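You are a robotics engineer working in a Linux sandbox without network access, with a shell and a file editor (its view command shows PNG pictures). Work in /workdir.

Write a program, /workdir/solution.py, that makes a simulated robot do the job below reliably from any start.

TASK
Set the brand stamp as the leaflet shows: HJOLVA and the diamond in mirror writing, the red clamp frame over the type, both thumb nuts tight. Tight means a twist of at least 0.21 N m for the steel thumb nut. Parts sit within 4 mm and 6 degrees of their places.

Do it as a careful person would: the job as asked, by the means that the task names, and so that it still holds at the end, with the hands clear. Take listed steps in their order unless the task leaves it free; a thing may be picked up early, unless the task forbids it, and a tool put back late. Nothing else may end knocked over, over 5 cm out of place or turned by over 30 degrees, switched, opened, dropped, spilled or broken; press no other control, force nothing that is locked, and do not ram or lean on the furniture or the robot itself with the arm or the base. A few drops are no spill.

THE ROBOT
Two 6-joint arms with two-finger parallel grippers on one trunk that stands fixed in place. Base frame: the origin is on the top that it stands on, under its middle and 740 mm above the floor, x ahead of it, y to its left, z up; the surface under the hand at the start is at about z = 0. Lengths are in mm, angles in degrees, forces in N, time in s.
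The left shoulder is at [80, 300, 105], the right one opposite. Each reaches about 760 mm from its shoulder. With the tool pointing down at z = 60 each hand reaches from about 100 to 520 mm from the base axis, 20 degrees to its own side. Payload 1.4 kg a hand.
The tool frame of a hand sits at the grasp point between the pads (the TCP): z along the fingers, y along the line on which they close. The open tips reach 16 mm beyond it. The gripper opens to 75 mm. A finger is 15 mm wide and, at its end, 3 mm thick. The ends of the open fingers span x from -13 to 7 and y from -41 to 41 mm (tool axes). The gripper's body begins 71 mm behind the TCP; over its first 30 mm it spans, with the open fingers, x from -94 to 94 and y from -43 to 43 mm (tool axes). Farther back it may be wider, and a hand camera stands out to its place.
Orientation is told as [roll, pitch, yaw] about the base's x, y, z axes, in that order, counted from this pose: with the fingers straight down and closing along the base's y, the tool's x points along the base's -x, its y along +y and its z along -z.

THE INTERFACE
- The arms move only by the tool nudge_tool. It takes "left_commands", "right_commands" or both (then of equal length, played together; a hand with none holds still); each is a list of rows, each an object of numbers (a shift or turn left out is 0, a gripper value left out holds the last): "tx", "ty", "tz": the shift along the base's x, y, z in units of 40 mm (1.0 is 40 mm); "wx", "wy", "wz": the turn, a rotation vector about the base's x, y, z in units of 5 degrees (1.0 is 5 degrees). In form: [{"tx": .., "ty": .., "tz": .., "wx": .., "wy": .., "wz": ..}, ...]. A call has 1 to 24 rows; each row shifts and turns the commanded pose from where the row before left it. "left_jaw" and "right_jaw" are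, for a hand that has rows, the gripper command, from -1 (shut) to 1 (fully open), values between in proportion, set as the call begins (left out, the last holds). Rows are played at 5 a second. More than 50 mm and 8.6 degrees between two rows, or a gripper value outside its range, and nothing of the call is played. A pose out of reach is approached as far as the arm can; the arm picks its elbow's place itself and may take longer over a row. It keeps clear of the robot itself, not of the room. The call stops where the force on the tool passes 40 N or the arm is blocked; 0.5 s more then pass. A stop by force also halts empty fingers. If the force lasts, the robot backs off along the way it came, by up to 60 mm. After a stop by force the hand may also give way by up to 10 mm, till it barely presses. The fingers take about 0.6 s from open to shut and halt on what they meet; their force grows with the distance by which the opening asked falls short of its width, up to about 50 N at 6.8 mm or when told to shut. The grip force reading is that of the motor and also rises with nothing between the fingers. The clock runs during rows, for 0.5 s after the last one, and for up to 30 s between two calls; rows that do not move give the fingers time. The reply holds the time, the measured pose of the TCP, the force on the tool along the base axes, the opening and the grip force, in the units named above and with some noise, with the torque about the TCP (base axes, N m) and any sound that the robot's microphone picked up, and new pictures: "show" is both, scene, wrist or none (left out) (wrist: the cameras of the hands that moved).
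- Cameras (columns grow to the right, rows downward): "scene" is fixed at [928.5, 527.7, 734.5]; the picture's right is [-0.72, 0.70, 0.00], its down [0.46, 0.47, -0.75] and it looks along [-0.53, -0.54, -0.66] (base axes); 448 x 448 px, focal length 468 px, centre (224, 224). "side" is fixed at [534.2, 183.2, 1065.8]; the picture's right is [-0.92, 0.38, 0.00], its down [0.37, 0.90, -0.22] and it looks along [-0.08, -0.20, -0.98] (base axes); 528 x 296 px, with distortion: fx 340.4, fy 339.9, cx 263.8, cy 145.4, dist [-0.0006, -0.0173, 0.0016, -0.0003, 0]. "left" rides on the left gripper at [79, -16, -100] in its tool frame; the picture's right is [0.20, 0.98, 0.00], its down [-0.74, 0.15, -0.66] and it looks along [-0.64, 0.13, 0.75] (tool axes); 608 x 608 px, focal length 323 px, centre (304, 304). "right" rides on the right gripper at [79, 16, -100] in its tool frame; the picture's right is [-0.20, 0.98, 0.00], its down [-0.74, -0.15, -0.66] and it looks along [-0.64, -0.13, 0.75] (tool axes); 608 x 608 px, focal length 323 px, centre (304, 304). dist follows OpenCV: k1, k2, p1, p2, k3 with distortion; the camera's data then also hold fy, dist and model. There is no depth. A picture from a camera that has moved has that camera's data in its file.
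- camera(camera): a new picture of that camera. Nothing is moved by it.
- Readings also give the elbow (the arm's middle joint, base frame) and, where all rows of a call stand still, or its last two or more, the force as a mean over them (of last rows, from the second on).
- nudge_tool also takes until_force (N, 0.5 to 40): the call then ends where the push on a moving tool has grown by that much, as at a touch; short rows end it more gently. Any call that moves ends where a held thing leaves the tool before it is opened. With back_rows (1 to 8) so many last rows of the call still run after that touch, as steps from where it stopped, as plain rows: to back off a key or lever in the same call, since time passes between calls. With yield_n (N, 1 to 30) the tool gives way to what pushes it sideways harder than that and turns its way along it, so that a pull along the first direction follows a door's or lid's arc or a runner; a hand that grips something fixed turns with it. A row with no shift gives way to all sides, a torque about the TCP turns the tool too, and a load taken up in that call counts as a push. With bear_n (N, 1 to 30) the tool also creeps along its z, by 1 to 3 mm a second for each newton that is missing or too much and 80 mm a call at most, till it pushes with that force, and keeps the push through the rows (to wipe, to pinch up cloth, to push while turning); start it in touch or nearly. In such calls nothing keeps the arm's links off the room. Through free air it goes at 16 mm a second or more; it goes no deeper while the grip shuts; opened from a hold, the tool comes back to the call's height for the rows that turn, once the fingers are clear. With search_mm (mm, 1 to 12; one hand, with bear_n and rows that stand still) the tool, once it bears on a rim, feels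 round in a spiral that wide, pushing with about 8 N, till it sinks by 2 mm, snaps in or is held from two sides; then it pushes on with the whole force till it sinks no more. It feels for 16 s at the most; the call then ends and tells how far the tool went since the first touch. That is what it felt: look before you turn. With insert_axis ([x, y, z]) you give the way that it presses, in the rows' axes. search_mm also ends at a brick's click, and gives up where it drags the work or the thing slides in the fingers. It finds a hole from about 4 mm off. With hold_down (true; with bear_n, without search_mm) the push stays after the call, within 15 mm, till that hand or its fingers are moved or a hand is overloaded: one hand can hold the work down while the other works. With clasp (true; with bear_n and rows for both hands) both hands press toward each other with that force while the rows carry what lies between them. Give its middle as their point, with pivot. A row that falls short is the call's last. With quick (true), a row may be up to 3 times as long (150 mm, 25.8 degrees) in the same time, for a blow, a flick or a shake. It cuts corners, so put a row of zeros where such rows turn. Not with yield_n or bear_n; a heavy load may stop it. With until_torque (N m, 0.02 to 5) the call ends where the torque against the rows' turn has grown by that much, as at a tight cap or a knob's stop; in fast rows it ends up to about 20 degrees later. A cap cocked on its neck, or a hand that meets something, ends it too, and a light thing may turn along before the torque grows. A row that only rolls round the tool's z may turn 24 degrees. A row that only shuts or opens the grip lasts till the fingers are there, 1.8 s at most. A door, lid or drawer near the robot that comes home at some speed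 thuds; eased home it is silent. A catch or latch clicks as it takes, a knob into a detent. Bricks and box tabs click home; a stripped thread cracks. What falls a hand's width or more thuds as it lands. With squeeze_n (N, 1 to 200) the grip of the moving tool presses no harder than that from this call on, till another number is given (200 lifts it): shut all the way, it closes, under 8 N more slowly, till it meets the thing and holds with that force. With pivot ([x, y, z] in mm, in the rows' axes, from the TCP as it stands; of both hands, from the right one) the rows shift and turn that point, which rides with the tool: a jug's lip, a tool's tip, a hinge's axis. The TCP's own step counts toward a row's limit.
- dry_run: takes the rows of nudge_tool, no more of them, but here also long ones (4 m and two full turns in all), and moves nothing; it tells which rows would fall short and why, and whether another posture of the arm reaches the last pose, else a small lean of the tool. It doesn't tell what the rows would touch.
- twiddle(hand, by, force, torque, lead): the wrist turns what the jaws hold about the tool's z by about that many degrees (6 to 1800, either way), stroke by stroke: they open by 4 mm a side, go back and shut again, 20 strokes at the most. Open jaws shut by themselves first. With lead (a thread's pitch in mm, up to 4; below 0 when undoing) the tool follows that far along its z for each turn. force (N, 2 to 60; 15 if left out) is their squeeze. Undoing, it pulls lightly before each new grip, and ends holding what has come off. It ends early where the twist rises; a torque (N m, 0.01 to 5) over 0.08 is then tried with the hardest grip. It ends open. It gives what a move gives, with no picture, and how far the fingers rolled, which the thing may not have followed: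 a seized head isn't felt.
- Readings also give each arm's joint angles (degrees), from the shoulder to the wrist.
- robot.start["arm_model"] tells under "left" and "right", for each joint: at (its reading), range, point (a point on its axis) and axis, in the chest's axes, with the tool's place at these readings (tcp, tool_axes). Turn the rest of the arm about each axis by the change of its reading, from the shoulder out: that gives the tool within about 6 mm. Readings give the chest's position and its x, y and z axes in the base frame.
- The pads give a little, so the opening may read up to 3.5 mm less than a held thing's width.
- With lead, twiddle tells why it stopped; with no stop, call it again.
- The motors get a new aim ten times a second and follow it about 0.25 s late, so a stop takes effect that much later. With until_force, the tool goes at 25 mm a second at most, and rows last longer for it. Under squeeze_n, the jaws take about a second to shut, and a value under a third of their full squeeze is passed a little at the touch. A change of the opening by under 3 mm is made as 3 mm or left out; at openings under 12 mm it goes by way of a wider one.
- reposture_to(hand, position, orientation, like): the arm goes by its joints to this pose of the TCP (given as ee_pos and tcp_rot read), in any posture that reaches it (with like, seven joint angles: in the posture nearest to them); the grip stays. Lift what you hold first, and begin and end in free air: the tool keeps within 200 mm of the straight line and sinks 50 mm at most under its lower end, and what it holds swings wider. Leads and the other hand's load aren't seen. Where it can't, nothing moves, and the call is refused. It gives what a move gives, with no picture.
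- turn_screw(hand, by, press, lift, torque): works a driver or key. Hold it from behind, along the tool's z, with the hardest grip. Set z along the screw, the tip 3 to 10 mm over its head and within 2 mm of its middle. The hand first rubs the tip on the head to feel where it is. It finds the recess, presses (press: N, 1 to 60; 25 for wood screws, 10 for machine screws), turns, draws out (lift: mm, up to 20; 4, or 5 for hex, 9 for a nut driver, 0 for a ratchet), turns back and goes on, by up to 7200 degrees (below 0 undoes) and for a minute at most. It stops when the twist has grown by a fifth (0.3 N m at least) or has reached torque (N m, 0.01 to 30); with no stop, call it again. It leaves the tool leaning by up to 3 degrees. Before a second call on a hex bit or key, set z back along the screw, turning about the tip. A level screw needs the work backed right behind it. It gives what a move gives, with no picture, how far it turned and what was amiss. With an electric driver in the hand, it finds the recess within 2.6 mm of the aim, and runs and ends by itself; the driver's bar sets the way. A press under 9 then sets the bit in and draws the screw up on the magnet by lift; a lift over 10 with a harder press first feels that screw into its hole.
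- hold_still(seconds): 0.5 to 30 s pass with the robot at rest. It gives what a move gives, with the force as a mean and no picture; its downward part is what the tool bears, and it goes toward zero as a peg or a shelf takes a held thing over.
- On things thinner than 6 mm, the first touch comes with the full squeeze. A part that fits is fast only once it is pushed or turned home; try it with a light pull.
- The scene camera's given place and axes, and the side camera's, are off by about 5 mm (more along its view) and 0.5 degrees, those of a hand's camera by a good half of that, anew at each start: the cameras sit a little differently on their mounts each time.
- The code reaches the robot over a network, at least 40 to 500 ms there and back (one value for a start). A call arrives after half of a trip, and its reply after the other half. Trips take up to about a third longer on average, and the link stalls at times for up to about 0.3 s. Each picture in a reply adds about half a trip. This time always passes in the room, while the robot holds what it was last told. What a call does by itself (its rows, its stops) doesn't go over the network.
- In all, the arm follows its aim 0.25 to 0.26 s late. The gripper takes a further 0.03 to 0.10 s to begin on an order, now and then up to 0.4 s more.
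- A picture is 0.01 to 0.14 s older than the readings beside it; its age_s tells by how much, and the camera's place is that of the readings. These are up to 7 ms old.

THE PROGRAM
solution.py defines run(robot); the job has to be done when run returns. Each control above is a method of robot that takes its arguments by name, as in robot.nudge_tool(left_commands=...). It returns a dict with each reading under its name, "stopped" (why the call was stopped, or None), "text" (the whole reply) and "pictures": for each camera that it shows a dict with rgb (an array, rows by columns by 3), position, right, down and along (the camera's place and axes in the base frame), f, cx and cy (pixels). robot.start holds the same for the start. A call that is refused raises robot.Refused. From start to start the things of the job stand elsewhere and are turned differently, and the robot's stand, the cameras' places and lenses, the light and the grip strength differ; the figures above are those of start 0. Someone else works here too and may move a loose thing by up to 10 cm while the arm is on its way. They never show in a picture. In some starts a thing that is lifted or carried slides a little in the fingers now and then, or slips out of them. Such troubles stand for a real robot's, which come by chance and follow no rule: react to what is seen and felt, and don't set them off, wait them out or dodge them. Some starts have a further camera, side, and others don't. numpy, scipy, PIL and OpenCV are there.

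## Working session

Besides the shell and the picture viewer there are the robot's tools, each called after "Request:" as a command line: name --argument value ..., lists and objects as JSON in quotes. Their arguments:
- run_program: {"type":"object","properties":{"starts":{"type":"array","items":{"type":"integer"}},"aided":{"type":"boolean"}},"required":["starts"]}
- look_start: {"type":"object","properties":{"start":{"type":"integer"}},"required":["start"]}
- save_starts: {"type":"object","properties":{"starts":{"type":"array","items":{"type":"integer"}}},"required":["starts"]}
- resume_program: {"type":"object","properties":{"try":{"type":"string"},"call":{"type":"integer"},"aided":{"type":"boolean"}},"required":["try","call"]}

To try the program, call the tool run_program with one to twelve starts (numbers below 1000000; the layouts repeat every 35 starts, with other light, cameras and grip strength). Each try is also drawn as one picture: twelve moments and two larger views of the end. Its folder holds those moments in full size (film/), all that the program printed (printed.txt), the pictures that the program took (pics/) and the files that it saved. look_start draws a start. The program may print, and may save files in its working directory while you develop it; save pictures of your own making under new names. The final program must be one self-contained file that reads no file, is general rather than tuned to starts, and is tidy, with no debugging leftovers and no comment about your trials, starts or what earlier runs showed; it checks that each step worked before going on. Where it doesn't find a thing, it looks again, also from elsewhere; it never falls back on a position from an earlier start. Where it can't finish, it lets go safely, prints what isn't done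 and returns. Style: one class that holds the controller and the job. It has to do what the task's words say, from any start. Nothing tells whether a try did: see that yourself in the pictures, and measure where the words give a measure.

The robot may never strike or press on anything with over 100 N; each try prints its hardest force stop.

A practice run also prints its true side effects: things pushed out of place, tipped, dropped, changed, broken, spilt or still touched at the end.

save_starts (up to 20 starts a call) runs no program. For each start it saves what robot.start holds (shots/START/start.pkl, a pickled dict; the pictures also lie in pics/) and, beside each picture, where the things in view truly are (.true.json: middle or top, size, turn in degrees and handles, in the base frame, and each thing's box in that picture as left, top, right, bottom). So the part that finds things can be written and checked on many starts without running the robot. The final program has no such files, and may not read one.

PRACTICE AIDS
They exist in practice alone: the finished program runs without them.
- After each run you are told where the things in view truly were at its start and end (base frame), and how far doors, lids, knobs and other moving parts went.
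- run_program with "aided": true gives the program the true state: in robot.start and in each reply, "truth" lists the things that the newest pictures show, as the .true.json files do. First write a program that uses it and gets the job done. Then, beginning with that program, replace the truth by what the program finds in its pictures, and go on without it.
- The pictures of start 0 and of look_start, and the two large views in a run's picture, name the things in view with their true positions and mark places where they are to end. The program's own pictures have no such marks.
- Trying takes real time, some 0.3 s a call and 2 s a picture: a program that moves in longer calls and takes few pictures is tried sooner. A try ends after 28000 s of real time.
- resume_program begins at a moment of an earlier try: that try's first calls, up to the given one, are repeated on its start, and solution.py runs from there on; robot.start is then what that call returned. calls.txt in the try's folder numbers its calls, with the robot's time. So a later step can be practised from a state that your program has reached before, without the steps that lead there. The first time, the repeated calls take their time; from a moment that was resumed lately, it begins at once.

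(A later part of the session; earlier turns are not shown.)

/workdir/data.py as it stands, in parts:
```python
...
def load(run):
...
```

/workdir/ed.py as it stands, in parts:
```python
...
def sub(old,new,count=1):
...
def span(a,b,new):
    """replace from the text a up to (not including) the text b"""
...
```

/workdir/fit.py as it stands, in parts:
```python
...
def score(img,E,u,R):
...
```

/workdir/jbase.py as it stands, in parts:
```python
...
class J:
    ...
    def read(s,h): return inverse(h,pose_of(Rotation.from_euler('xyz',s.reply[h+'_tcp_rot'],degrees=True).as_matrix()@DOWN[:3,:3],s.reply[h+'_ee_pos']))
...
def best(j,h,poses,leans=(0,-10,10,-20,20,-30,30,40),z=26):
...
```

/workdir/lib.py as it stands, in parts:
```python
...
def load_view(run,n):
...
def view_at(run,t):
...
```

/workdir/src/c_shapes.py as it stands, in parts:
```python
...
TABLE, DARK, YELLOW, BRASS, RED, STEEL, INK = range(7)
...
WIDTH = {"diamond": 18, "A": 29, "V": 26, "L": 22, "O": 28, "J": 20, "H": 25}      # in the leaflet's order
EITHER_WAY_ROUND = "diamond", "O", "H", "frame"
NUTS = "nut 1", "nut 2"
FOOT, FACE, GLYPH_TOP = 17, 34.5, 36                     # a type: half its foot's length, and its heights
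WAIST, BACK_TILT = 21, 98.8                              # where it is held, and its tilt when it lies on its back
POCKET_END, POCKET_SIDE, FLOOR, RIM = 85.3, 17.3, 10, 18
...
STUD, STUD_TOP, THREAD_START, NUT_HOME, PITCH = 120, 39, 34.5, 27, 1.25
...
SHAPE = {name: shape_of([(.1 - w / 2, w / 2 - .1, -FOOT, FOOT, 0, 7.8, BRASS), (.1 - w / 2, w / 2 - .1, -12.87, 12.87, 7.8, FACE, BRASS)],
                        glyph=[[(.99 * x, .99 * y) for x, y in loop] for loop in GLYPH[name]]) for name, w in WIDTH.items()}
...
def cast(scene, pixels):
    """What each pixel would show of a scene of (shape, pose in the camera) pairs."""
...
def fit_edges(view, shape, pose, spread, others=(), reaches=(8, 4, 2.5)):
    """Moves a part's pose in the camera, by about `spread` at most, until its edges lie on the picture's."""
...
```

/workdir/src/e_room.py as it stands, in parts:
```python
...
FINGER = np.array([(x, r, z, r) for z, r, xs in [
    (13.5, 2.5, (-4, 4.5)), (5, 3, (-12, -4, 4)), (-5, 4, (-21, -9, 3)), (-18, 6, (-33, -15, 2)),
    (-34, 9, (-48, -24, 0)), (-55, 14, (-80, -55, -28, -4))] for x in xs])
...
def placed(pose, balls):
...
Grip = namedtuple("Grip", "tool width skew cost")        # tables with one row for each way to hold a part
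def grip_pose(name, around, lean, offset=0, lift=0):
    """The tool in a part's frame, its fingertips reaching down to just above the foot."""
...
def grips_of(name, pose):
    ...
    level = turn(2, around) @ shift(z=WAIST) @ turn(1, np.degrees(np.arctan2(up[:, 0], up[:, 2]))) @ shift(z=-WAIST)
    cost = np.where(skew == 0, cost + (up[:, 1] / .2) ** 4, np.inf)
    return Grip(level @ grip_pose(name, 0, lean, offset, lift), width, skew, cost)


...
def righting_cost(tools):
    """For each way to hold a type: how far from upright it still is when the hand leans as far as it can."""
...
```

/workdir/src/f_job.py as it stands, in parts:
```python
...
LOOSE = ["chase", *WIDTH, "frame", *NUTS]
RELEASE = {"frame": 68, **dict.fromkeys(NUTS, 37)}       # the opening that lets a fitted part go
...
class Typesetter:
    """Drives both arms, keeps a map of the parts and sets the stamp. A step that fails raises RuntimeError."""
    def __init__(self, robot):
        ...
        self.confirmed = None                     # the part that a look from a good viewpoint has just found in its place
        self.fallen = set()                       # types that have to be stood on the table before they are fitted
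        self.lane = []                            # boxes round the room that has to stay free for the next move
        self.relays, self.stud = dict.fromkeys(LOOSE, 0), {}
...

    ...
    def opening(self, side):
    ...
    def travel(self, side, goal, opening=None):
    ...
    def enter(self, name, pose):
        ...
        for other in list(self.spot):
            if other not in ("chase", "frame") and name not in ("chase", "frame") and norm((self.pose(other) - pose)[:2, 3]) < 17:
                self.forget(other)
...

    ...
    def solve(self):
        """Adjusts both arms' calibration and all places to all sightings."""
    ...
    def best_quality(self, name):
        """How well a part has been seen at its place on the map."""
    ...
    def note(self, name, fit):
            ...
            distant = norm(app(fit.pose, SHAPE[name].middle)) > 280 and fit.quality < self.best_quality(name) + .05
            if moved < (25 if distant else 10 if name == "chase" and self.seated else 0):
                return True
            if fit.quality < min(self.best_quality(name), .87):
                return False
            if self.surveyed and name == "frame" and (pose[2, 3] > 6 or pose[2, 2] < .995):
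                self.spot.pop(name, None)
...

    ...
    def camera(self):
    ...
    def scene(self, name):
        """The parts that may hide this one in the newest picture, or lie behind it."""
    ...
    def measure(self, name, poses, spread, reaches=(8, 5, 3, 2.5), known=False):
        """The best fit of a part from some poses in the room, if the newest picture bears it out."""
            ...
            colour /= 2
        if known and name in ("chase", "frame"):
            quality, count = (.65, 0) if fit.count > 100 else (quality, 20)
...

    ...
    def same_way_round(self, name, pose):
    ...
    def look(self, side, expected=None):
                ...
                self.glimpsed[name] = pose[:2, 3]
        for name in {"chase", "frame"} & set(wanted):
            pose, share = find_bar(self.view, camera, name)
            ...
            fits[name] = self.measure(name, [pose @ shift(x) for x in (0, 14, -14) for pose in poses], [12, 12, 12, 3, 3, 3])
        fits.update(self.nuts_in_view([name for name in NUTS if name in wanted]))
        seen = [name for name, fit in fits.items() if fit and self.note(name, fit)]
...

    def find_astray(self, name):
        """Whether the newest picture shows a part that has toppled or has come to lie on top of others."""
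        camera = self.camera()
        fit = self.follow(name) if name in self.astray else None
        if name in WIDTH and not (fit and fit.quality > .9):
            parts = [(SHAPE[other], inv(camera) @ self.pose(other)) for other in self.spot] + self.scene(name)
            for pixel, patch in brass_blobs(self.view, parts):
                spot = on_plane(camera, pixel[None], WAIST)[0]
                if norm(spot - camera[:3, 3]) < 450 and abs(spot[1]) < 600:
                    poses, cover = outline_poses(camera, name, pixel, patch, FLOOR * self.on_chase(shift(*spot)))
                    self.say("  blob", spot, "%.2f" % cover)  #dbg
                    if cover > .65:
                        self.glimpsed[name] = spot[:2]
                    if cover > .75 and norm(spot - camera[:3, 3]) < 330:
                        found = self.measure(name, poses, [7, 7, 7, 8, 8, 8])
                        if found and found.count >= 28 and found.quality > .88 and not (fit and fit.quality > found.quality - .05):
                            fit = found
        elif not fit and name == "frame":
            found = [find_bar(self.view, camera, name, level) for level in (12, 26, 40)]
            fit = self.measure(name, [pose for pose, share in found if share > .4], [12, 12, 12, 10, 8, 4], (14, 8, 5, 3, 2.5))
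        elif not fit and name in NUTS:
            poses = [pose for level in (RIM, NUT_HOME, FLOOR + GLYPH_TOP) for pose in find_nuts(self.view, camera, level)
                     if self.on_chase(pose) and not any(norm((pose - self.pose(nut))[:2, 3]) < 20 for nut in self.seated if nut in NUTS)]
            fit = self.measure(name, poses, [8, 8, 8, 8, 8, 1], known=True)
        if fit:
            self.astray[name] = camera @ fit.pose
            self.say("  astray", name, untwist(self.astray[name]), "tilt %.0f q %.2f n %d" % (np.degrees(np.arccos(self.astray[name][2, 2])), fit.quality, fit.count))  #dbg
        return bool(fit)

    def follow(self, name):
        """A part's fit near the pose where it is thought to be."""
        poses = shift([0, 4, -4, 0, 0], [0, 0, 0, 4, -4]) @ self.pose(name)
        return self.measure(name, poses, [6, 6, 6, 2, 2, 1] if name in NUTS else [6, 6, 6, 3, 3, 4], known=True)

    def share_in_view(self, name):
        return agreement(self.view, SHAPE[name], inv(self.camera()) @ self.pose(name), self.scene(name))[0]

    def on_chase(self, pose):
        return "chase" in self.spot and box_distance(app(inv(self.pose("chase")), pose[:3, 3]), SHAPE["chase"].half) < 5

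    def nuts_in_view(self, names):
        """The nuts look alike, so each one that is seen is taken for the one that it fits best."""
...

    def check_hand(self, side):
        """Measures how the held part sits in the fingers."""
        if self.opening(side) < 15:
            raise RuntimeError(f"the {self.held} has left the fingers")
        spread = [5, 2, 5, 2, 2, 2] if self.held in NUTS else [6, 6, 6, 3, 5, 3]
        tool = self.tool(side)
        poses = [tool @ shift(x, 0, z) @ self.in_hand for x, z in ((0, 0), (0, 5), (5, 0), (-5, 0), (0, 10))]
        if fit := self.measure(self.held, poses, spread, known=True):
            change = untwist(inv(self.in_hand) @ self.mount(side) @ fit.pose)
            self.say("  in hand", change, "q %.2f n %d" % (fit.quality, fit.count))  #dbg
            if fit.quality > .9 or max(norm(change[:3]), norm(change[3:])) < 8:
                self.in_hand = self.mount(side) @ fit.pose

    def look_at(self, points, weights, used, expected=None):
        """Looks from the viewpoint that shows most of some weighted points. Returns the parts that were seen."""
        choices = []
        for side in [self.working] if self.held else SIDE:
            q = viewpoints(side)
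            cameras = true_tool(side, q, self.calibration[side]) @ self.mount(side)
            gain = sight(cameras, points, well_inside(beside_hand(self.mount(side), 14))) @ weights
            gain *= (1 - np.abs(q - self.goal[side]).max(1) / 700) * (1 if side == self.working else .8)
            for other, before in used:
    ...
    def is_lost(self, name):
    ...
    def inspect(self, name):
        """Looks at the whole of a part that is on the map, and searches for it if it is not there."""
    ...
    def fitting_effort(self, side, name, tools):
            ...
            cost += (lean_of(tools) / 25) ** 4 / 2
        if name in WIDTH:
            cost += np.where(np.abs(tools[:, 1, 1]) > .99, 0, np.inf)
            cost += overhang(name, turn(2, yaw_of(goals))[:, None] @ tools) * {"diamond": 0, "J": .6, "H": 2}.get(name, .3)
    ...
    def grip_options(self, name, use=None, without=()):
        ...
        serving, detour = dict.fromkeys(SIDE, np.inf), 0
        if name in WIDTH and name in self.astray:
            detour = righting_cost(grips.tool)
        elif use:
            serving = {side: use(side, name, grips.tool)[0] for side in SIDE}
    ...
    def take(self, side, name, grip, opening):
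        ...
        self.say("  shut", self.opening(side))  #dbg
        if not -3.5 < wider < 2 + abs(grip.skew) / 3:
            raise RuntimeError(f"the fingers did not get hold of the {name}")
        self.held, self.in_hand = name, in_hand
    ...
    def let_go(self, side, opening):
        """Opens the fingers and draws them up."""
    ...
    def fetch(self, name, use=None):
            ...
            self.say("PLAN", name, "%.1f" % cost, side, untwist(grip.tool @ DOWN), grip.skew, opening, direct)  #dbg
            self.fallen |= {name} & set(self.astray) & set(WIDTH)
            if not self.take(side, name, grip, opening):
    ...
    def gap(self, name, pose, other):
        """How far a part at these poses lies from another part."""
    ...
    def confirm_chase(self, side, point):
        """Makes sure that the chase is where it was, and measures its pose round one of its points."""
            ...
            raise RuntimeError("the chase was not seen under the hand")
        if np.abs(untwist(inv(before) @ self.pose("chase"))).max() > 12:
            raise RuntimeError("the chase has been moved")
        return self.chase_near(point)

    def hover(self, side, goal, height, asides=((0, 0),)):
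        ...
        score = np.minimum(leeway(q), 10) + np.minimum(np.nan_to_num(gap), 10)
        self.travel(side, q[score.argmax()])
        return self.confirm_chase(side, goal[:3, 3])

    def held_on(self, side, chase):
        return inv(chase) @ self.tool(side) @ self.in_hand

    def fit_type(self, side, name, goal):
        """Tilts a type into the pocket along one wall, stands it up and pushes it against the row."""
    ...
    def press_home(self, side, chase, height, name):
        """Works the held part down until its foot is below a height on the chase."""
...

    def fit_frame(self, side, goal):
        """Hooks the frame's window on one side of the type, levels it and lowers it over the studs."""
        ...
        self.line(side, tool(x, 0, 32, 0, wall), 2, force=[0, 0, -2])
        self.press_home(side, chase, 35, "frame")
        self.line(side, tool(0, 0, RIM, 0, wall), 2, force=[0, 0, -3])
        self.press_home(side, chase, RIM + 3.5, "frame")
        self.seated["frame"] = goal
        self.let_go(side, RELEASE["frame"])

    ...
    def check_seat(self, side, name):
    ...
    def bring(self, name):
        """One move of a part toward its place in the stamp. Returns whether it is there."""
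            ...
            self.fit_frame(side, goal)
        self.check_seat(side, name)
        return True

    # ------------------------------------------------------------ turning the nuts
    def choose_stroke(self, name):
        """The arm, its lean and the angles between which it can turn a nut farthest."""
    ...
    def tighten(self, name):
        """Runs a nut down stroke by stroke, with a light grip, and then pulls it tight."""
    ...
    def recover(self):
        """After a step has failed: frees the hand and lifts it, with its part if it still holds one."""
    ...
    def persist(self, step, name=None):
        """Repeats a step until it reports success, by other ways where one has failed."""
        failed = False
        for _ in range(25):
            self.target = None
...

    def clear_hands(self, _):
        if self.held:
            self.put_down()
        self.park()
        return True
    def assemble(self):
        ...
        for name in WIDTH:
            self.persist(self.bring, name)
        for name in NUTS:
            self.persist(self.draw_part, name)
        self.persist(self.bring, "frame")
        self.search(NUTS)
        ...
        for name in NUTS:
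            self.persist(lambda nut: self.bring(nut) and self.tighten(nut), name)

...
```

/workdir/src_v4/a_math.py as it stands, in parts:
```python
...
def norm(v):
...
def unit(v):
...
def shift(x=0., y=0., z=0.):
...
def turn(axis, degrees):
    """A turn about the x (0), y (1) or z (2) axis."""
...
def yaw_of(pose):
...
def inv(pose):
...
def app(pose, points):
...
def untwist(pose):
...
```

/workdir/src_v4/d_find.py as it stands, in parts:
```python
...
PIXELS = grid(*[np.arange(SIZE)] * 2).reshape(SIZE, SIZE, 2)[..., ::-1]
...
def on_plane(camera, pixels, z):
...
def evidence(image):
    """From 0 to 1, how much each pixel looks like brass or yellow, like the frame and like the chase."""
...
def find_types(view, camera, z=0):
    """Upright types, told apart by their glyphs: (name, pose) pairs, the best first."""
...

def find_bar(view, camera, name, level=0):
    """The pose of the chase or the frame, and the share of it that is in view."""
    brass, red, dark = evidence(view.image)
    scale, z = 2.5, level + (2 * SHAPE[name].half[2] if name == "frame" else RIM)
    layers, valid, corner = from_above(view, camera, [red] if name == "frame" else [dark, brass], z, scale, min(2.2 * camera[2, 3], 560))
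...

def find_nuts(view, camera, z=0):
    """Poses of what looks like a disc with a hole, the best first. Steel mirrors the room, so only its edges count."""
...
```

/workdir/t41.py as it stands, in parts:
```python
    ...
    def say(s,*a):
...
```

```bash
cd /workdir; export OMP_NUM_THREADS=1 OPENBLAS_NUM_THREADS=1; cp -r src src_v5; cat ed.py; cat > p14.py <<'E'
from ed import *
# --- the coarse finder for a chase with parts in it
sub('''def find_bar(view, camera, name, level=0):
    """The pose of the chase or the frame, and the share of it that is in view."""
    brass, red, dark = evidence(view.image)
''','''def find_bar(view, camera, name, level=0, filled=False):
    """The pose of the frame, or of the empty or filled chase, and the share of it that is in view."""
    brass, red, dark = evidence(view.image)
    dark = np.minimum(dark + filled * (brass + red), 1)
''')
span('''        for name in {"chase", "frame"} & set(wanted):''','''        fits.update(self.nuts_in_view''','''        for name in BARS:
            if name in wanted:
                fits[name] = self.bar_in_view(name)
''')
sub('''    def nuts_in_view(self, names):''','''    def bar_in_view(self, name):
        """The chase's or the frame's fit. A view of a part of it says little about where it lies along its length."""
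        filled = name == "chase" and bool(self.seated)
        pose, share = find_bar(self.view, self.camera(), name, filled=filled)
        poses = [*self.same_way_round(name, pose) @ turn(2, [0, 180][:1 + filled])] if share > .4 else []
        shifted = [pose @ shift(x) for x in (0, 14, -14) for pose in poses]
        if name in self.spot:
            slides = (0, 14, -14) if self.share_in_view(name) > .45 else (0,)
            shifted = [self.pose(name) @ shift(x) for x in slides] + shifted
        return self.measure(name, shifted, [12, 12, 12, 3, 3, 3])

    def nuts_in_view(self, names):''')
sub('''NUTS = "nut 1", "nut 2"
''','''BARS, NUTS = ("chase", "frame"), ("nut 1", "nut 2")
''')
sub('''if other not in ("chase", "frame") and name not in ("chase", "frame") and''','''if other not in BARS and name not in BARS and''')
sub('''if known and name in ("chase", "frame"):''','''if known and name in BARS:''')
sub('''            if fit.quality < min(self.best_quality(name), .87):
                return False
''','''            whole = name not in BARS or agreement(self.view, SHAPE[name], fit.pose, self.scene(name))[0] > .4
            if fit.quality * whole < min(self.best_quality(name), .91 if name == "chase" else .87):
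                return False
''')
sub('''        if np.abs(untwist(inv(before) @ self.pose("chase"))).max() > 12:
''','''        if np.abs(untwist(inv(before) @ self.pose("chase"))).max() > 12:
            self.inspect("chase")
''')
E
python3 p14.py; cat > t64.py <<'E'
exec(open('/workdir/lib.py').read())
import collections
res=collections.Counter()
for run in ['024_start30','022_start19','022_start24','022_start25','022_start28','022_start21','022_start29']:
    fs=sorted(glob.glob(f'/workdir/runs/{run}/v*.pkl'));true=None
    for n in range(1,len(fs)+1):
        d=pickle.load(open(fs[n-1],'rb'))
        if not d['seated']: continue
        if true is None: true=d['poses']['chase']
        d,v=load_view(run,n);cam=d['camera'];back=inv(cam)
        if agreement(v,SHAPE['chase'],back@true)[0]<.55: continue
        p,share=find_bar(v,cam,'chase',filled=True)
        if p is None or share<.4: res['none',len(d['seated'])>4]+=1;print(run,d['t'],'none');continue
        e=untwist(inv(true)@p);e[5]=(e[5]+90)%180-90
        ok=abs(e[0])<18 and abs(e[1])<6 and abs(e[5])<4
        res[ok,len(d['seated'])>4]+=1
        if not ok: print(run,d['t'],len(d['seated']),e,share)
print(res)
E
python3 t64.py
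```

```text
import glob
def sub(old,new,count=1):
    hits=[f for f in sorted(glob.glob('/workdir/src/*.py')) if old in open(f).read()]
    assert len(hits)==1,(len(hits),old[:80])
    s=open(hits[0]).read();assert count==0 or s.count(old)==count,(s.count(old),old[:80])
    open(hits[0],'w').write(s.replace(old,new))
def span(a,b,new):
    """replace from the text a up to (not including) the text b"""
    hits=[f for f in sorted(glob.glob('/workdir/src/*.py')) if a in open(f).read()]
    assert len(hits)==1,(len(hits),a[:80])
    s=open(hits[0]).read();assert s.count(a)==1,a;i=s.index(a);j=s.index(b,i+1) if b else len(s)
    open(hits[0],'w').write(s[:i]+new+s[j:])
024_start30 431.9 1 [19.63 -3.11  0.    0.    0.   -4.23] 0.77061033
024_start30 501.0 1 [36.91 -8.39  0.    0.    0.   -0.11] 0.53454757
024_start30 506.5 none
024_start30 1185.0 none
024_start30 1193.1 none
024_start30 1210.4 2 [ 9.43  4.    0.    0.    0.   -5.14] 0.62358737
024_start30 1240.7 2 [43.7  -7.98  0.    0.    0.   -0.11] 0.5623012
024_start30 1246.5 none
024_start30 1335.5 3 [18.52  0.25  0.    0.    0.   -0.11] 1.0
024_start30 1344.2 none
024_start30 1348.3 none
024_start30 1471.7 4 [-1.02 -8.87  0.    0.    0.    3.8 ] 0.81088907
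024_start30 1498.1 4 [ 0.86 -8.    0.    0.    0.    4.02] 0.80516094
024_start30 1524.3 4 [-1.22 -8.15  0.    0.    0.    3.57] 0.8137113
024_start30 1550.5 4 [-0.83 -8.02  0.    0.    0.    3.08] 0.81494355
024_start30 1576.0 4 [-0.83 -8.31  0.    0.    0.    3.7 ] 0.82450044
024_start30 1604.4 4 [-0.49 -6.81  0.    0.    0.    3.4 ] 0.8105995
024_start30 1609.3 4 [  0.35 -19.37   0.     0.     0.     4.02] 0.72919685
024_start30 1615.0 4 [ -0.26 -16.46   0.     0.     0.     3.7 ] 0.75528526
024_start30 1669.8 4 [48.31 -6.82  0.    0.    0.   -0.6 ] 0.56559515
024_start30 1674.3 none
024_start30 1771.7 none
024_start30 1806.7 5 [15.78 -4.02  0.    0.    0.   -4.38] 0.97912437
024_start30 2049.3 6 [ 1.44 -6.58  0.    0.    0.   -0.04] 0.89673126
024_start30 2107.1 5 [18.48  0.99  0.    0.    0.    0.02] 0.7799362
022_start19 209.2 1 [22.09  0.27  0.    0.    0.   -0.37] 0.62090933
022_start19 215.1 1 [24.98  1.4   0.    0.    0.   -0.22] 0.40607816
022_start19 325.9 2 [-1.48 -6.55  0.    0.    0.    4.02] 0.8089985
022_start19 1204.6 none
022_start24 458.3 none
022_start24 771.0 none
022_start24 786.7 6 [12.15 -6.55  0.    0.    0.   -3.83] 0.9052997
022_start25 289.3 2 [-1.   -7.32  0.    0.    0.    3.79] 0.5968162
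022_start25 421.8 4 [-21.15  -2.25   0.     0.     0.     3.76] 0.6753548
022_start25 425.2 4 [-20.27  -4.     0.     0.     0.     3.51] 0.4049204
022_start25 481.4 5 [19.11 -9.42  0.    0.    0.   -2.28] 0.51201856
022_start25 501.4 5 [  1.54 -10.71   0.     0.     0.    -1.9 ] 0.70448625
022_start25 1004.9 none
022_start28 250.1 2 [-19.7  -2.1   0.    0.    0.   -1.8] 0.5514046
022_start28 450.3 5 [-66.33  36.21   0.     0.     0.   -76.  ] 0.63286006
022_start28 1036.9 none
022_start21 695.8 8 [ 1.89 21.94  0.    0.    0.   -1.02] 0.73358405
022_start21 701.9 8 [ 5.9  -9.08  0.    0.    0.    1.1 ] 0.6074793
022_start21 1073.1 9 [ 2.58 21.97  0.    0.    0.   -4.69] 0.58176553
022_start21 1162.6 none
022_start29 138.7 none
022_start29 454.0 5 [ 5.67 -3.44  0.    0.    0.   -5.31] 0.4836469
022_start29 1278.7 none
022_start29 1577.2 none
Counter({(np.True_, True): 51, (np.True_, False): 36, (np.False_, False): 21, (np.False_, True): 11, ('none', False): 9, ('none', True): 8})
```

```bash
cd /workdir; export OMP_NUM_THREADS=1 OPENBLAS_NUM_THREADS=1; cat > p15.py <<'E'
from ed import *
sub('''            if moved < (25 if distant else 10 if name == "chase" and self.seated else 0):
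''','''            if self.best_quality(name) and moved < (25 if distant else 10 if name == "chase" and self.seated else 0):
''')
# --- in-hand measure
span('''    def check_hand(self, side):''','''    def look_at(self''','''    def check_hand(self, side):
        """Measures how the held part sits in the fingers. It slides downward, if at all, and a picture tells its distance poorly."""
        if self.opening(side) < 15:
            raise RuntimeError(f"the {self.held} has left the fingers")
        tool, mount = self.tool(side), self.mount(side)
        pose = tool @ self.in_hand
        slides = [shift(z=z) @ pose for z in (0, -5, -10)] + [tool @ shift(x) @ self.in_hand for x in (5, -5, 12, -12)]
        fit = self.measure(self.held, [pose], [1.5] * 6, (4, 3, 2.5), known=True)
        slid = self.measure(self.held, slides, [4, 4, 4, 2, 2, 2] if self.held in NUTS else [6, 6, 6, 3, 5, 3], known=True)
        if slid and slid.quality > (fit.quality + .04 if fit else 0):
            fit = slid
        self.hand_checked = bool(fit)
        if fit:
            seen, middle = mount @ fit.pose, SHAPE[self.held].middle
            ray, up = unit(app(seen, middle) - mount[:3, 3]), tool[2, :3]
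            doubt = np.outer(ray, ray) * (70 / norm(SHAPE[self.held].half)) ** 2
            error = doubt @ np.linalg.solve(doubt + 25 * np.outer(up, up) + 2.25 * np.eye(3), app(seen, middle) - app(self.in_hand, middle))
            self.say("  in hand", untwist(inv(self.in_hand) @ shift(*-error) @ seen), "q %.2f n %d" % (fit.quality, fit.count), "ray %.1f" % (error @ ray))  #dbg
            self.in_hand = shift(*-error) @ seen

''')
sub('''        if known and name in BARS:
            quality, count = (.65, 0) if fit.count > 100 else (quality, 20)
''','''        if known and name in BARS:
            quality, count = (.65 - .13 * (name == self.held), 0) if fit.count > 90 else (quality, 20)
        elif name == self.held:
            count = 12
''')
sub('''        self.fallen = set()                       # types that have to be stood on the table before they are fitted
''','''        self.hand_checked = False                 # whether the newest picture has shown how the held part sits
        self.to_table = set()                     # parts that have to be stood on the table before they are fitted
        self.misses = dict.fromkeys(LOOSE, 0)     # how often fitting each part has failed
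''')
sub('self.fallen |= {name} & set(self.astray) & set(WIDTH)','self.to_table |= {name} & set(self.astray)')
sub('self.fallen','self.to_table',0)
sub('''        self.travel(side, q[score.argmax()])
        return self.confirm_chase(side, goal[:3, 3])
''','''        self.travel(side, q[score.argmax()])
        chase = self.confirm_chase(side, goal[:3, 3])
        if not (self.hand_checked or self.misses[self.held]):
            raise RuntimeError(f"the {self.held} does not sit in the fingers as it should")
        return chase
''')
span('''        if name in WIDTH:
            self.fit_type(side, name, goal)''','''        self.check_seat(side, name)
        return True
''','''        try:
            (self.fit_type if name in WIDTH else self.fit_nut if name in NUTS else self.fit_frame)(side, name, goal)
        except RuntimeError:
            self.misses[name] += 1
            if self.held and (self.misses[name] % 2 == 0 or not self.hand_checked):
                self.to_table.add(name)
            raise
''')
sub('def fit_frame(self, side, goal):','def fit_frame(self, side, name, goal):')
sub('self.press_home(side, chase, 35, "frame")','self.press_home(side, chase, 35, name)')
sub('self.press_home(side, chase, RIM + 3.5, "frame")','self.press_home(side, chase, RIM + 3.5, name)')
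sub('''        self.seated["frame"] = goal
        self.let_go(side, RELEASE["frame"])''','''        self.seated[name] = goal
        self.let_go(side, RELEASE[name])''')
# --- a toppled type may be held by its foot
sub('''        if not -3.5 < wider < 2 + abs(grip.skew) / 3:
''','''        if not -3.5 < wider < 2 + (2 * FOOT - grip.width if name in WIDTH and name in self.to_table else abs(grip.skew) / 3):
''')
sub('''    cost = np.where(skew == 0, cost + (up[:, 1] / .2) ** 4, np.inf)
    return Grip(level @ grip_pose(name, 0, lean, offset, lift), width, skew, cost)
''','''    tools = level @ grip_pose(name, 0, lean, offset, lift)
    x, _, z, radius = np.moveaxis(placed(tools, FINGER), -1, 0)
    on_foot = (around % 180 == 0) & ((np.abs(x) - radius < WIDTH[name] / 2) & (np.abs(z - 4) - radius < 4)).any(-1)
    return Grip(tools, width, skew, np.where(skew == 0, cost + (up[:, 1] / .2) ** 4 + 3 * on_foot, np.inf))
''')
# --- parts that lie on the stamp
span('''    def find_astray(self, name):''','''    def follow(self, name):''','''    def find_astray(self, name):
        """Whether the newest picture shows a part that has toppled or has come to lie on top of others."""
        camera = self.camera()
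        fit = self.follow(name) if name in self.astray and name not in NUTS else None
        if name in WIDTH and not (fit and fit.quality > .9):
            fit = self.toppled_type(name, fit)
        elif name == "frame" and not fit:
            found = [find_bar(self.view, camera, name, level) for level in (12, 26, 40)]
            poses = [pose @ shift(x) for x in (0, 14, -14) for pose, share in found if share > .4]
            fit = self.measure(name, poses, [12, 12, 12, 10, 8, 4], (14, 8, 5, 3, 2.5))
        elif name in NUTS:
            poses = [pose for level in (RIM, NUT_HOME, STUD_TOP - 2, FLOOR + GLYPH_TOP) for pose in find_nuts(self.view, camera, level)
                     if -7 < min(self.gap(name, pose, other) for other in ["chase", *self.seated]) < 2 and not self.is_other_nut(name, pose)]
            fit = self.measure(name, poses, [8, 8, .1, 10, 10, 1], known=True)
        if fit:
            self.astray[name] = camera @ fit.pose
            self.say("  astray", name, untwist(self.astray[name]), "tilt %.0f q %.2f n %d" % (np.degrees(np.arccos(self.astray[name][2, 2])), fit.quality, fit.count))  #dbg
        return bool(fit)

    def is_other_nut(self, name, pose):
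        ray = unit(pose[:3, 3] - self.camera()[:3, 3])
        return any(norm(np.cross(ray, (self.pose(nut) - pose)[:3, 3])) < 18 for nut in NUTS if nut != name and not self.is_lost(nut) and nut != self.held)

    def toppled_type(self, name, fit):
        """A fit of a type, lying anyhow, to brass that the map does not explain; or the given fit, if none is better."""
        camera = self.camera()
        parts = [(SHAPE[other], inv(camera) @ self.pose(other)) for other in self.spot] + self.scene(name)
        starts = [[pose] for level in (FLOOR, RIM) for kind, pose in find_types(self.view, camera, level)
                  if kind == name and self.on_chase(shift(*pose[:2, 3]))]
        for pixel, patch in brass_blobs(self.view, parts):
            spot = on_plane(camera, pixel[None], WAIST)[0]
            if norm(spot - camera[:3, 3]) < 450 and abs(spot[1]) < 600:
                poses, cover = outline_poses(camera, name, pixel, patch, FLOOR * self.on_chase(shift(*spot)))
                self.say("  blob", spot, "%.2f" % cover)  #dbg
                if cover > .65:
                    self.glimpsed[name] = spot[:2]
                if cover > .75 and norm(spot - camera[:3, 3]) < 330:
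                    starts.append(poses)
        for poses in starts:
            found = self.measure(name, poses, [7, 7, 7, 8, 8, 8])
            if found and found.count >= 28 and found.quality > .88 and not (fit and fit.quality > found.quality - .05):
                fit = found
        return fit

''')
# --- letting go at the end
sub('''    def clear_hands(self, _):
        if self.held:
''','''    def clear_hands(self, _):
        self.recover()
        if self.held:
''')
E
python3 p15.py; python3 build.py; grep -n "def recover" -A14 src/f_job.py; cat t51.py | head -40; cat ck.py
```

```text
2305 lines
1233:    def recover(self):
1234-        """After a step has failed: frees the hand and lifts it, with its part if it still holds one."""
1235-        side = self.working
1236-        if side is None:
1237-            return
1238-        self.wait(side, 2)
1239-        if self.held and self.opening(side) < 15:
1240-            self.last_at[self.held], self.held = self.tool(side)[:2, 3], None
1241-        if not self.held and self.tool(side)[2, 3] < 70:
1242-            self.wait(side, 3, opening=min(self.opening(side) + 10, 75))
1243-        self.rise(side)
1244-
1245-    def persist(self, step, name=None):
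1246-        """Repeats a step until it reports success, by other ways where one has failed."""
1247-        failed = False
# ideal-world continuation from a checkpoint
import sys,glob;A=sys.argv[1:];sys.argv=['x']
exec(open('/workdir/t41.py').read())
def from_ck(run,n):
    j=ideal(int(run.split('start')[1]));d=pickle.load(open('/workdir/runs/%s/c%04d.pkl'%(run,n),'rb'))
    d['sightings']=[Sighting(*s) for s in d['sightings']];j.__dict__.update(d);j.failures=[];return j
if A:
    j=from_ck(A[0],int(A[1]));t0=time.time()
    j.best_quality=lambda n:1
    Ideal.first={}
    try: j.set_stamp()
    except Exception: traceback.print_exc()
    print(show(j),'%.0fs'%(time.time()-t0))
import sys,base64,os
run,n=sys.argv[1],int(sys.argv[2])
open('/workdir/xck.py','w').write('CK=%r\n'%base64.b64encode(open(f'/workdir/runs/{run}/c{n:04d}.pkl','rb').read()))
os.system('cd /workdir; python3 build.py xck.py xr.py '+' '.join(sys.argv[3:]))
```

```bash
cd /workdir; export OMP_NUM_THREADS=1 OPENBLAS_NUM_THREADS=1; cat > p16.py <<'E'
from ed import *
sub('''        self.to_table = set()                     # parts that have to be stood on the table before they are fitted
''','''        self.regrip = False                       # whether the held part has to be stood on the table and taken anew
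        self.doubtful = None                      # a part of the stamp that may be what keeps the next one out
''')
sub('''        if name in self.to_table:
            self.to_table.remove(name)
            self.relays[name] = 0
''','''        if self.regrip:
            self.relays[name] = 0
''')
sub('''        direct = name not in self.to_table
''','''        direct = not self.regrip
''')
sub('self.to_table |= {name} & set(self.astray)','self.regrip = name in self.astray')
sub('name in WIDTH and name in self.to_table else','name in WIDTH and self.regrip else')
sub('''            if self.held and (self.misses[name] % 2 == 0 or not self.hand_checked):
                self.to_table.add(name)
''','''            self.regrip = self.misses[name] % 2 == 0 or not self.hand_checked
            if self.misses[name] % 2 == 0 and self.seated and not self.tight:
                self.doubtful = list(self.seated)[-1]
''')
sub('''        if name in WIDTH and name in self.astray:
            detour = righting_cost(grips.tool)
''','''        if name in self.astray:
            detour = righting_cost(grips.tool) * (name in WIDTH)
''')
sub('''    # ------------------------------------------------------------ turning the nuts
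''','''    def set_up_to(self, name):
        """One move toward having a part, and all that go before it, in the stamp. Returns whether they are."""
        if self.doubtful and not self.held:
            doubtful, self.doubtful = self.doubtful, None
            self.inspect("chase")
            self.check_seat(self.working, doubtful)
        first = next(other for other in LOOSE[1:] if other not in self.seated or other == name)
        return self.bring(first) and first == name and (name not in NUTS or self.tighten(name))

    # ------------------------------------------------------------ turning the nuts
''')
sub('self.persist(self.bring, name)','self.persist(self.set_up_to, name)')
sub('self.persist(self.bring, "frame")','self.persist(self.set_up_to, "frame")')
sub('self.persist(lambda nut: self.bring(nut) and self.tighten(nut), name)','self.persist(self.set_up_to, name)')
sub('for _ in range(25):','for _ in range(30):')
E
python3 p16.py; python3 build.py; cat > jlib.py <<'E'
exec(open('/workdir/lib.py').read())
exec(compile(open('/workdir/src/f_job.py').read(),'f_job','exec'))
class _R: start={}
def job_at(run,t,say=False):
    d,v=load_view(run,view_at(run,t));j=Typesetter(_R());j.view=v;j.calibration=d['cal'];j.seated=dict(d['seated']);j.held=d['held'];j.in_hand=d['in_hand'];j.leaflet=d['leaflet'];j.surveyed=True
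    for k,p in d['poses'].items(): j.spot[k]=len(j.spots);j.spots.append(np.array([p[0,3],p[1,3],yaw_of(p)]))
    j.say=(lambda *a:print(*a)) if say else (lambda *a:None);j.opening=lambda s:d['width'];j.tool=lambda s:d['tool'];j.d=d;j.best_quality=lambda n:1
    return j
E
cat > t65.py <<'E'
exec(open('/workdir/jlib.py').read())
import re,collections
np.set_printoptions(precision=1)
c=collections.Counter();ch=collections.defaultdict(list)
for run in sorted(glob.glob('runs/02[24]_start*')+['runs/018_start5','runs/018_start34']):
    L=open(run+'/log.txt').read().splitlines()
    for i,l in enumerate(L):
        m=re.match(r' *(\d+) FIT (.*)',l)
        if m:
            k=next((k for k in range(i+1,min(i+4,len(L))) if 'look' in L[k] or 'DROP' in L[k] or 'TROUBLE' in L[k]),None)
            if k is None or 'look' not in L[k] or 'left the' in L[k+1]: continue
            j=job_at(run[5:],float(L[k].split()[0]))
            if not j.held or j.d['width']<15: continue
            b=j.in_hand;out=[];j.say=lambda *a:out.append(a);j.check_hand(j.view.side);e=untwist(inv(b)@j.in_hand)
            kind='nut' if 'nut' in m[2] else 'frame' if m[2]=='frame' else 'type';c[kind,j.hand_checked]+=1;ch[kind].append(e)
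            if not j.hand_checked or np.abs(e).max()>3.5: print(run[5:],L[k].split()[0],j.held,*out[-1],'| was',L[k+1][6:])
print(c)
for k,v in ch.items(): print(k,np.median(np.abs(v),0),np.percentile(np.abs(v),90,0))
E
python3 t65.py
```

```text
2315 lines
018_start34 644 frame   in hand [18.7  0.6 -2.7  2.7 -0.7 -0.3] q 0.70 n 138 ray -1.8 | was  no frame q 0.65 n 160 [0.1 0.9]
022_start18 350 L   no L q 0.68 n 59 [0.8 0.9] | was  no L q 0.68 n 59 [0.8 0.9]
022_start18 407 O   in hand [ 0.7  0.2 -4.5  0.2 -2.1  0.2] q 0.98 n 59 ray 0.2 | was  in hand [ 0.8  0.2 -4.5  0.2 -2.1  0.2] q 0.98 n 59
022_start21 601 H   in hand [-1.7 -0.  -4.9  0.4  4.8 -0.7] q 0.97 n 58 ray 1.1 | was  in hand [-2.5 -0.2 -5.6  0.4  4.8 -0.7] q 0.96 n 57
022_start28 356 L   in hand [-0.8  0.1  1.5 -0.1  4.7 -0.7] q 0.95 n 61 ray -1.9 | was  in hand [ 0.9 -0.1  2.3 -0.1  4.7 -0.7] q 0.95 n 61
022_start29 408 O   in hand [ 1.4  0.   0.2 -1.4 -3.7 -0.6] q 1.00 n 31 ray 0.6 | was  in hand [ 2.   0.1  0.1 -1.4 -3.7 -0.6] q 1.00 n 31
024_start25 491 L   in hand [-0.4  1.4 -3.1  0.6 -4.8 -1. ] q 0.83 n 52 ray 6.0 | was  no L q 0.77 n 56 [0.8 1. ]
024_start25 1042 frame   in hand [ 7.4  0.  -0.5 -1.5 -0.4 -0.1] q 0.78 n 195 ray 0.7 | was  in hand [ 8.  -0.1 -0.8 -1.5 -0.4 -0.1] q 0.78 n 195
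024_start25 1124 frame   in hand [-6.2 -0.1 -0.2 -1.9  1.5 -0.2] q 0.63 n 171 ray -0.6 | was  no frame q 0.63 n 171 [0.1 0.9]
024_start33 1521 nut 2   no nut 2 q 0.62 n 45 [0.8 0.9] | was  no nut 2 q 0.64 n 45 [0.8 0.9]Traceback (most recent call last):
  File "/workdir/t65.py", line 16, in <module>
    if not j.hand_checked or np.abs(e).max()>3.5: print(run[5:],L[k].split()[0],j.held,*out[-1],'| was',L[k+1][6:])
                                                                                        ~~~^^^^
IndexError: list index out of range
```

```bash
cd /workdir; export OMP_NUM_THREADS=1 OPENBLAS_NUM_THREADS=1; cat > t66.py <<'E'
exec(open('/workdir/jlib.py').read())
np.set_printoptions(precision=1)
def cover(view,pose):
    px=PIXELS[2::4,2::4].reshape(-1,2);red=evidence(view.image[2::4,2::4])[1].ravel()
    return ((2*red-1)*view.free[2::4,2::4].ravel())[cast([(SHAPE['frame'],pose)],px)[1]==RED].sum()/ (red*view.free[2::4,2::4].ravel()).sum()
for run,t in [('018_start34',644),('022_start23',893),('022_start24',899),('018_start5',590),('024_start25',966),('024_start25',1124)]:
    j=job_at(run,t);print(run,t);m=inv(j.d['mount']);p0=m@j.in_hand
    print('  scan',np.array([100*cover(j.view,p0@shift(x)) for x in range(-20,21,4)]))
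    for x,z in [(0,0),(0,-5),(6,0),(-6,0),(13,0),(-13,0),(20,0),(-20,0)]:
        f=fit_edges(j.view,SHAPE['frame'],p0@shift(x,0,z),[6,6,6,3,5,3],j.scene('frame'),(8,5,3,2.5))
        print('  ',x,z,f and ('%.2f %d'%(f.quality,f.count),untwist(inv(p0)@f.pose),'%.3f'%cover(j.view,f.pose)))
E
python3 t66.py
```

```text
018_start34 644
  scan [69.7 72.8 76.4 80.7 85.6 91.5 86.9 78.1 73.9 74.  74. ]
   0 0 ('0.65 160', array([ 0.6,  0.3, -1.3,  0.7, -0.5, -0.1]), '0.929')
   0 -5 ('0.45 137', array([ 1.3,  0.5, -1.2, -0.5, -0.7, -0.3]), '0.921')
   6 0 ('0.46 135', array([ 5.1,  0.5, -1.1, -0.5, -0.6, -0.3]), '0.847')
   -6 0 ('0.46 136', array([-5.5,  0.6, -1.5,  0.1, -0.7, -0.3]), '0.842')
   13 0 ('0.45 136', array([-1.5,  0.5, -1.2, -0.6, -0.6, -0.3]), '0.894')
   -13 0 ('0.46 133', array([-11.4,   0.6,  -1.5,  -0.3,  -0.7,  -0.3]), '0.777')
   20 0 ('0.46 137', array([ 5. ,  0.5, -1.1, -0.6, -0.6, -0.3]), '0.850')
   -20 0 ('0.46 134', array([-17.4,   0.6,  -1.6,  -0.1,  -0.7,  -0.3]), '0.726')
022_start23 893
  scan [33.7 41.9 50.6 61.2 73.2 86.  77.9 77.9 78.1 78.  78. ]
   0 0 ('0.70 148', array([-0.3,  0.1, -0.8,  0.5,  0.2, -0.1]), '0.848')
   0 -5 ('0.70 148', array([-0.4,  0.1, -0.8,  0.4,  0.2, -0.1]), '0.848')
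   6 0 ('0.56 154', array([-3.4,  0.4, -0.5,  2.3, -0.5, -0. ]), '0.769')
   -6 0 ('0.53 146', array([-4.3,  0.4, -0.4,  2.1, -0.7, -0. ]), '0.737')
   13 0 ('0.56 154', array([-2.1,  0.3, -0.5,  1.9, -0.3, -0. ]), '0.809')
   -13 0 ('0.46 128', array([-5.7,  0.5, -0.4,  1.5, -0.9, -0. ]), '0.690')
   20 0 ('0.56 93', array([17.2,  0.4,  0.2,  0.9, -0.7,  0. ]), '0.805')
   -20 0 ('0.42 120', array([-8.4,  0.6, -0.5,  1.3, -1.1, -0.1]), '0.613')
022_start24 899
  scan [84.1 85.  85.8 86.6 87.9 92.1 87.6 82.3 77.4 73.2 69.3]
   0 0 ('0.53 101', array([-0.4, -0. , -2. ,  0.9, -1.1, -0.1]), '0.926')
   0 -5 ('0.53 101', array([-0.4, -0. , -2. ,  0.9, -1.1, -0.1]), '0.926')
   6 0 ('0.53 99', array([ 5.9,  0.2, -2.8,  1.2, -0.3,  0.1]), '0.856')
   -6 0 ('0.52 96', array([-7.5,  0.2, -2.8,  1.3, -0.4,  0.1]), '0.867')
   13 0 ('0.53 97', array([13. ,  0.3, -3. ,  1.1, -0.1,  0.2]), '0.768')
   -13 0 ('0.53 97', array([-8.2,  0.1, -2.6,  1.2, -0.7,  0. ]), '0.866')
   20 0 ('0.54 96', array([17.9,  0.2, -2.6,  0.9, -0.3,  0.1]), '0.719')
   -20 0 ('0.54 96', array([-18.8,   0.1,  -2.9,   1.6,  -0.6,   0. ]), '0.843')
018_start5 590
  scan [72.8 75.9 79.1 82.6 86.9 90.5 87.3 82.3 78.4 77.2 76.4]
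   0 0 ('0.56 95', array([ 0.8, -0.1,  0.2,  0.9, -0.4, -0. ]), '0.908')
   0 -5 ('0.58 91', array([ 0.8, -0.2, -0. ,  0.5, -0.4, -0. ]), '0.908')
   6 0 ('0.51 99', array([ 7.9, -0.1,  0.1,  0.5, -0.3, -0. ]), '0.826')
   -6 0 ('0.54 93', array([-6.6, -0.1,  0.2,  1. , -0.3, -0. ]), '0.843')
   13 0 ('0.50 101', array([ 8.6, -0.1,  0.4,  0.8, -0.1, -0.1]), '0.819')
   -13 0 ('0.55 93', array([-11.4,  -0.1,   0.2,   1. ,  -0.3,  -0.1]), '0.799')
   20 0 ('0.53 94', array([22.9, -0.1,  0.3,  0.5, -0.3, -0.1]), '0.762')
   -20 0 ('0.57 89', array([-19.9,  -0. ,   0.2,   1. ,  -0.3,  -0.1]), '0.732')
024_start25 966
  scan [67.9 67.9 67.9 67.9 69.3 76.4 83.5 89.  85.5 81.6 78.1]
   0 0 ('0.62 190', array([-0.6, -0.1, -1. , -1.4,  1.2,  0.2]), '0.787')
   0 -5 ('0.64 185', array([-2.8, -0.1, -1. , -1.3,  1.3,  0.2]), '0.742')
   6 0 ('0.61 196', array([ 5.7, -0.1, -1.4, -1.4,  1.4,  0.1]), '0.897')
   -6 0 ('0.66 172', array([-5.7, -0.1, -1.2, -1.5,  1.5,  0.1]), '0.705')
   13 0 ('0.64 184', array([13.7, -0.1, -1.7, -1.6,  1.4,  0.1]), '0.864')
   -13 0 ('0.61 193', array([ 5.9, -0.1, -1.4, -1.4,  1.4,  0.1]), '0.900')
   20 0 ('0.66 186', array([20.6, -0.1, -1.9, -1.7,  1.5,  0.1]), '0.806')
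   -20 0 ('0.71 162', array([-16.5,  -0.1,  -0.9,  -1.5,   1.4,   0.1]), '0.699')
024_start25 1124
  scan [63.8 63.9 63.9 63.9 65.2 72.  78.9 84.2 83.6 79.7 76.4]
   0 0 ('0.57 199', array([-1.7, -0. ,  0. , -1.9,  1.5, -0.2]), '0.761')
   0 -5 ('0.42 175', array([-0.9,  1. , -0.8,  4.6, -1.2, -0.2]), '0.590')
   6 0 ('0.58 195', array([ 4.9, -0.1, -0.3, -1.9,  1.6, -0.2]), '0.876')
   -6 0 ('0.65 168', array([-7.3, -0.1, -0.1, -2.1,  1.7, -0.2]), '0.680')
   13 0 ('0.60 187', array([10.6, -0.1, -0.4, -2.1,  1.6, -0.2]), '0.893')
   -13 0 ('0.61 195', array([ 3.2, -0.1, -0.2, -2.1,  1.6, -0.2]), '0.854')
   20 0 ('0.60 189', array([18.8, -0.3, -0.9, -2.4,  1.7, -0.3]), '0.819')
   -20 0 ('0.67 163', array([-17.3,   0. ,   0.3,  -2. ,   1.6,  -0.2]), '0.680')
```

```bash
cd /workdir; export OMP_NUM_THREADS=1 OPENBLAS_NUM_THREADS=1; cat > p17.py <<'E'
from ed import *
sub('''def find_nuts(view, camera, z=0):''','''def frame_in_hand(view, mount, in_hand):
    """The frame's pose in the tool, slid and tipped until it covers the red best. Its long edges tell little about that."""
    free = view.free[2::5, 2::5]
    pixels, red = PIXELS[2::5, 2::5][free], evidence(view.image[2::5, 2::5])[1][free]
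    for _ in range(3):
        poses = [in_hand, *in_hand @ shift(np.arange(-24, 25, 2)), *in_hand @ shift(z=np.arange(-9, 4, 1.5)),
                 *turn(1, np.arange(-12, 13, 1.5)) @ in_hand]
        cover = np.array([(2 * red - 1)[cast([(SHAPE["frame"], inv(mount) @ pose)], pixels)[1] == RED].sum() for pose in poses])
        if cover.max() < cover[0] + .015 * red.sum():
            break
        in_hand = poses[cover.argmax()]
    return in_hand


def find_nuts(view, camera, z=0):''')
sub('''        pose = tool @ self.in_hand
        slides = [shift(z=z) @ pose for z in (0, -5, -10)] + [tool @ shift(x) @ self.in_hand for x in (5, -5, 12, -12)]
''','''        if self.held == "frame":
            self.in_hand = frame_in_hand(self.view, mount, self.in_hand)
        pose = tool @ self.in_hand
        slides = [shift(z=z) @ pose for z in (0, -5, -10)] + [tool @ shift(x) @ self.in_hand for x in (5, -5)]
''')
sub('if slid and slid.quality > (fit.quality + .04 if fit else 0):','if slid and slid.quality > max(.86, fit.quality + .04 if fit else 0):')
sub('(.65 - .13 * (name == self.held), 0) if fit.count > 90','(.65 - .2 * (name == self.held), 0) if fit.count > 85')
E
python3 p17.py; sed -i 's/\*out\[-1\]/e,*out[-1:]/' t65.py; python3 t65.py | cut -c1-250
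```

```text
018_start5 684 frame [ 1.3 -1.1  5.  -3.1 -0.2  0. ] ('  in hand', array([ 1.3, -1.1,  2. , -3.1, -0.2,  0. ]), 'q 0.87 n 69', 'ray -0.1') | was  saw chase q 0.97 n 80 s 155 [403.7 111.5  12.3   2.6  -2.4 -93.3]
022_start18 350 L [0. 0. 0. 0. 0. 0.] ('  no', 'L', 'q 0.68 n 59', array([0.8, 0.9])) | was  no L q 0.68 n 59 [0.8 0.9]
022_start18 407 O [ 0.7  0.2 -4.5  0.2 -2.1  0.2] ('  in hand', array([ 0.7,  0.2, -4.5,  0.2, -2.1,  0.2]), 'q 0.98 n 59', 'ray 0.2') | was  in hand [ 0.8  0.2 -4.5  0.2 -2.1  0.2] q 0.98 n 59
022_start21 601 H [-1.7 -0.  -4.9  0.4  4.8 -0.7] ('  in hand', array([-1.7, -0. , -4.9,  0.4,  4.8, -0.7]), 'q 0.97 n 58', 'ray 1.1') | was  in hand [-2.5 -0.2 -5.6  0.4  4.8 -0.7] q 0.96 n 57
022_start28 356 L [-0.8  0.1  1.5 -0.1  4.7 -0.7] ('  in hand', array([-0.8,  0.1,  1.5, -0.1,  4.7, -0.7]), 'q 0.95 n 61', 'ray -1.9') | was  in hand [ 0.9 -0.1  2.3 -0.1  4.7 -0.7] q 0.95 n 61
022_start29 408 O [ 1.4  0.   0.2 -1.4 -3.7 -0.6] ('  in hand', array([ 1.4,  0. ,  0.2, -1.4, -3.7, -0.6]), 'q 1.00 n 31', 'ray 0.6') | was  in hand [ 2.   0.1  0.1 -1.4 -3.7 -0.6] q 1.00 n 31
024_start25 966 frame [ 7.6 -0.  -1.2 -0.7  1.4  0.1] ('  in hand', array([ 0.2, -0. , -1. , -0.7, -0.1,  0.1]), 'q 0.73 n 192', 'ray 0.0') | was  no frame q 0.65 n 176 [0.1 0.9]
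024_start25 1042 frame [ 9.2 -0.1 -0.9 -2.  -0.4 -0.1] ('  in hand', array([ 1.2, -0.1, -0.9, -2. , -0.4, -0.1]), 'q 0.66 n 198', 'ray 0.1') | was  in hand [ 8.  -0.1 -0.8 -1.5 -0.4 -0.1] q 0.78 n 195
024_start25 1124 frame [ 9.1 -0.1 -0.3 -1.8  1.5 -0.2] ('  in hand', array([-0.4, -0.1, -0.1, -1.8,  0. , -0.2]), 'q 0.59 n 188', 'ray -0.0') | was  no frame q 0.63 n 171 [0.1 0.9]
024_start33 1521 nut 2 [0. 0. 0. 0. 0. 0.] ('  no', 'nut 2', 'q 0.62 n 45', array([0.8, 0.9])) | was  no nut 2 q 0.64 n 45 [0.8 0.9]
024_start33 1713 nut 2 [0. 0. 0. 0. 0. 0.] | was  saw chase q 0.98 n 95 s 37 
Counter({('type', True): 135, ('nut', True): 36, ('frame', True): 26, ('nut', False): 2, ('type', False): 1})
type [0.2 0.2 0.4 0.2 0.6 0.2] [0.5 0.6 0.8 0.6 1.4 0.6]
frame [0.5 0.1 0.5 0.8 0.4 0.2] [4.8 0.3 1.4 2.5 1.4 0.4]
nut [0.4 0.2 0.5 0.3 0.7 0. ] [1.1 0.7 1.7 1.1 1.4 0. ]
```

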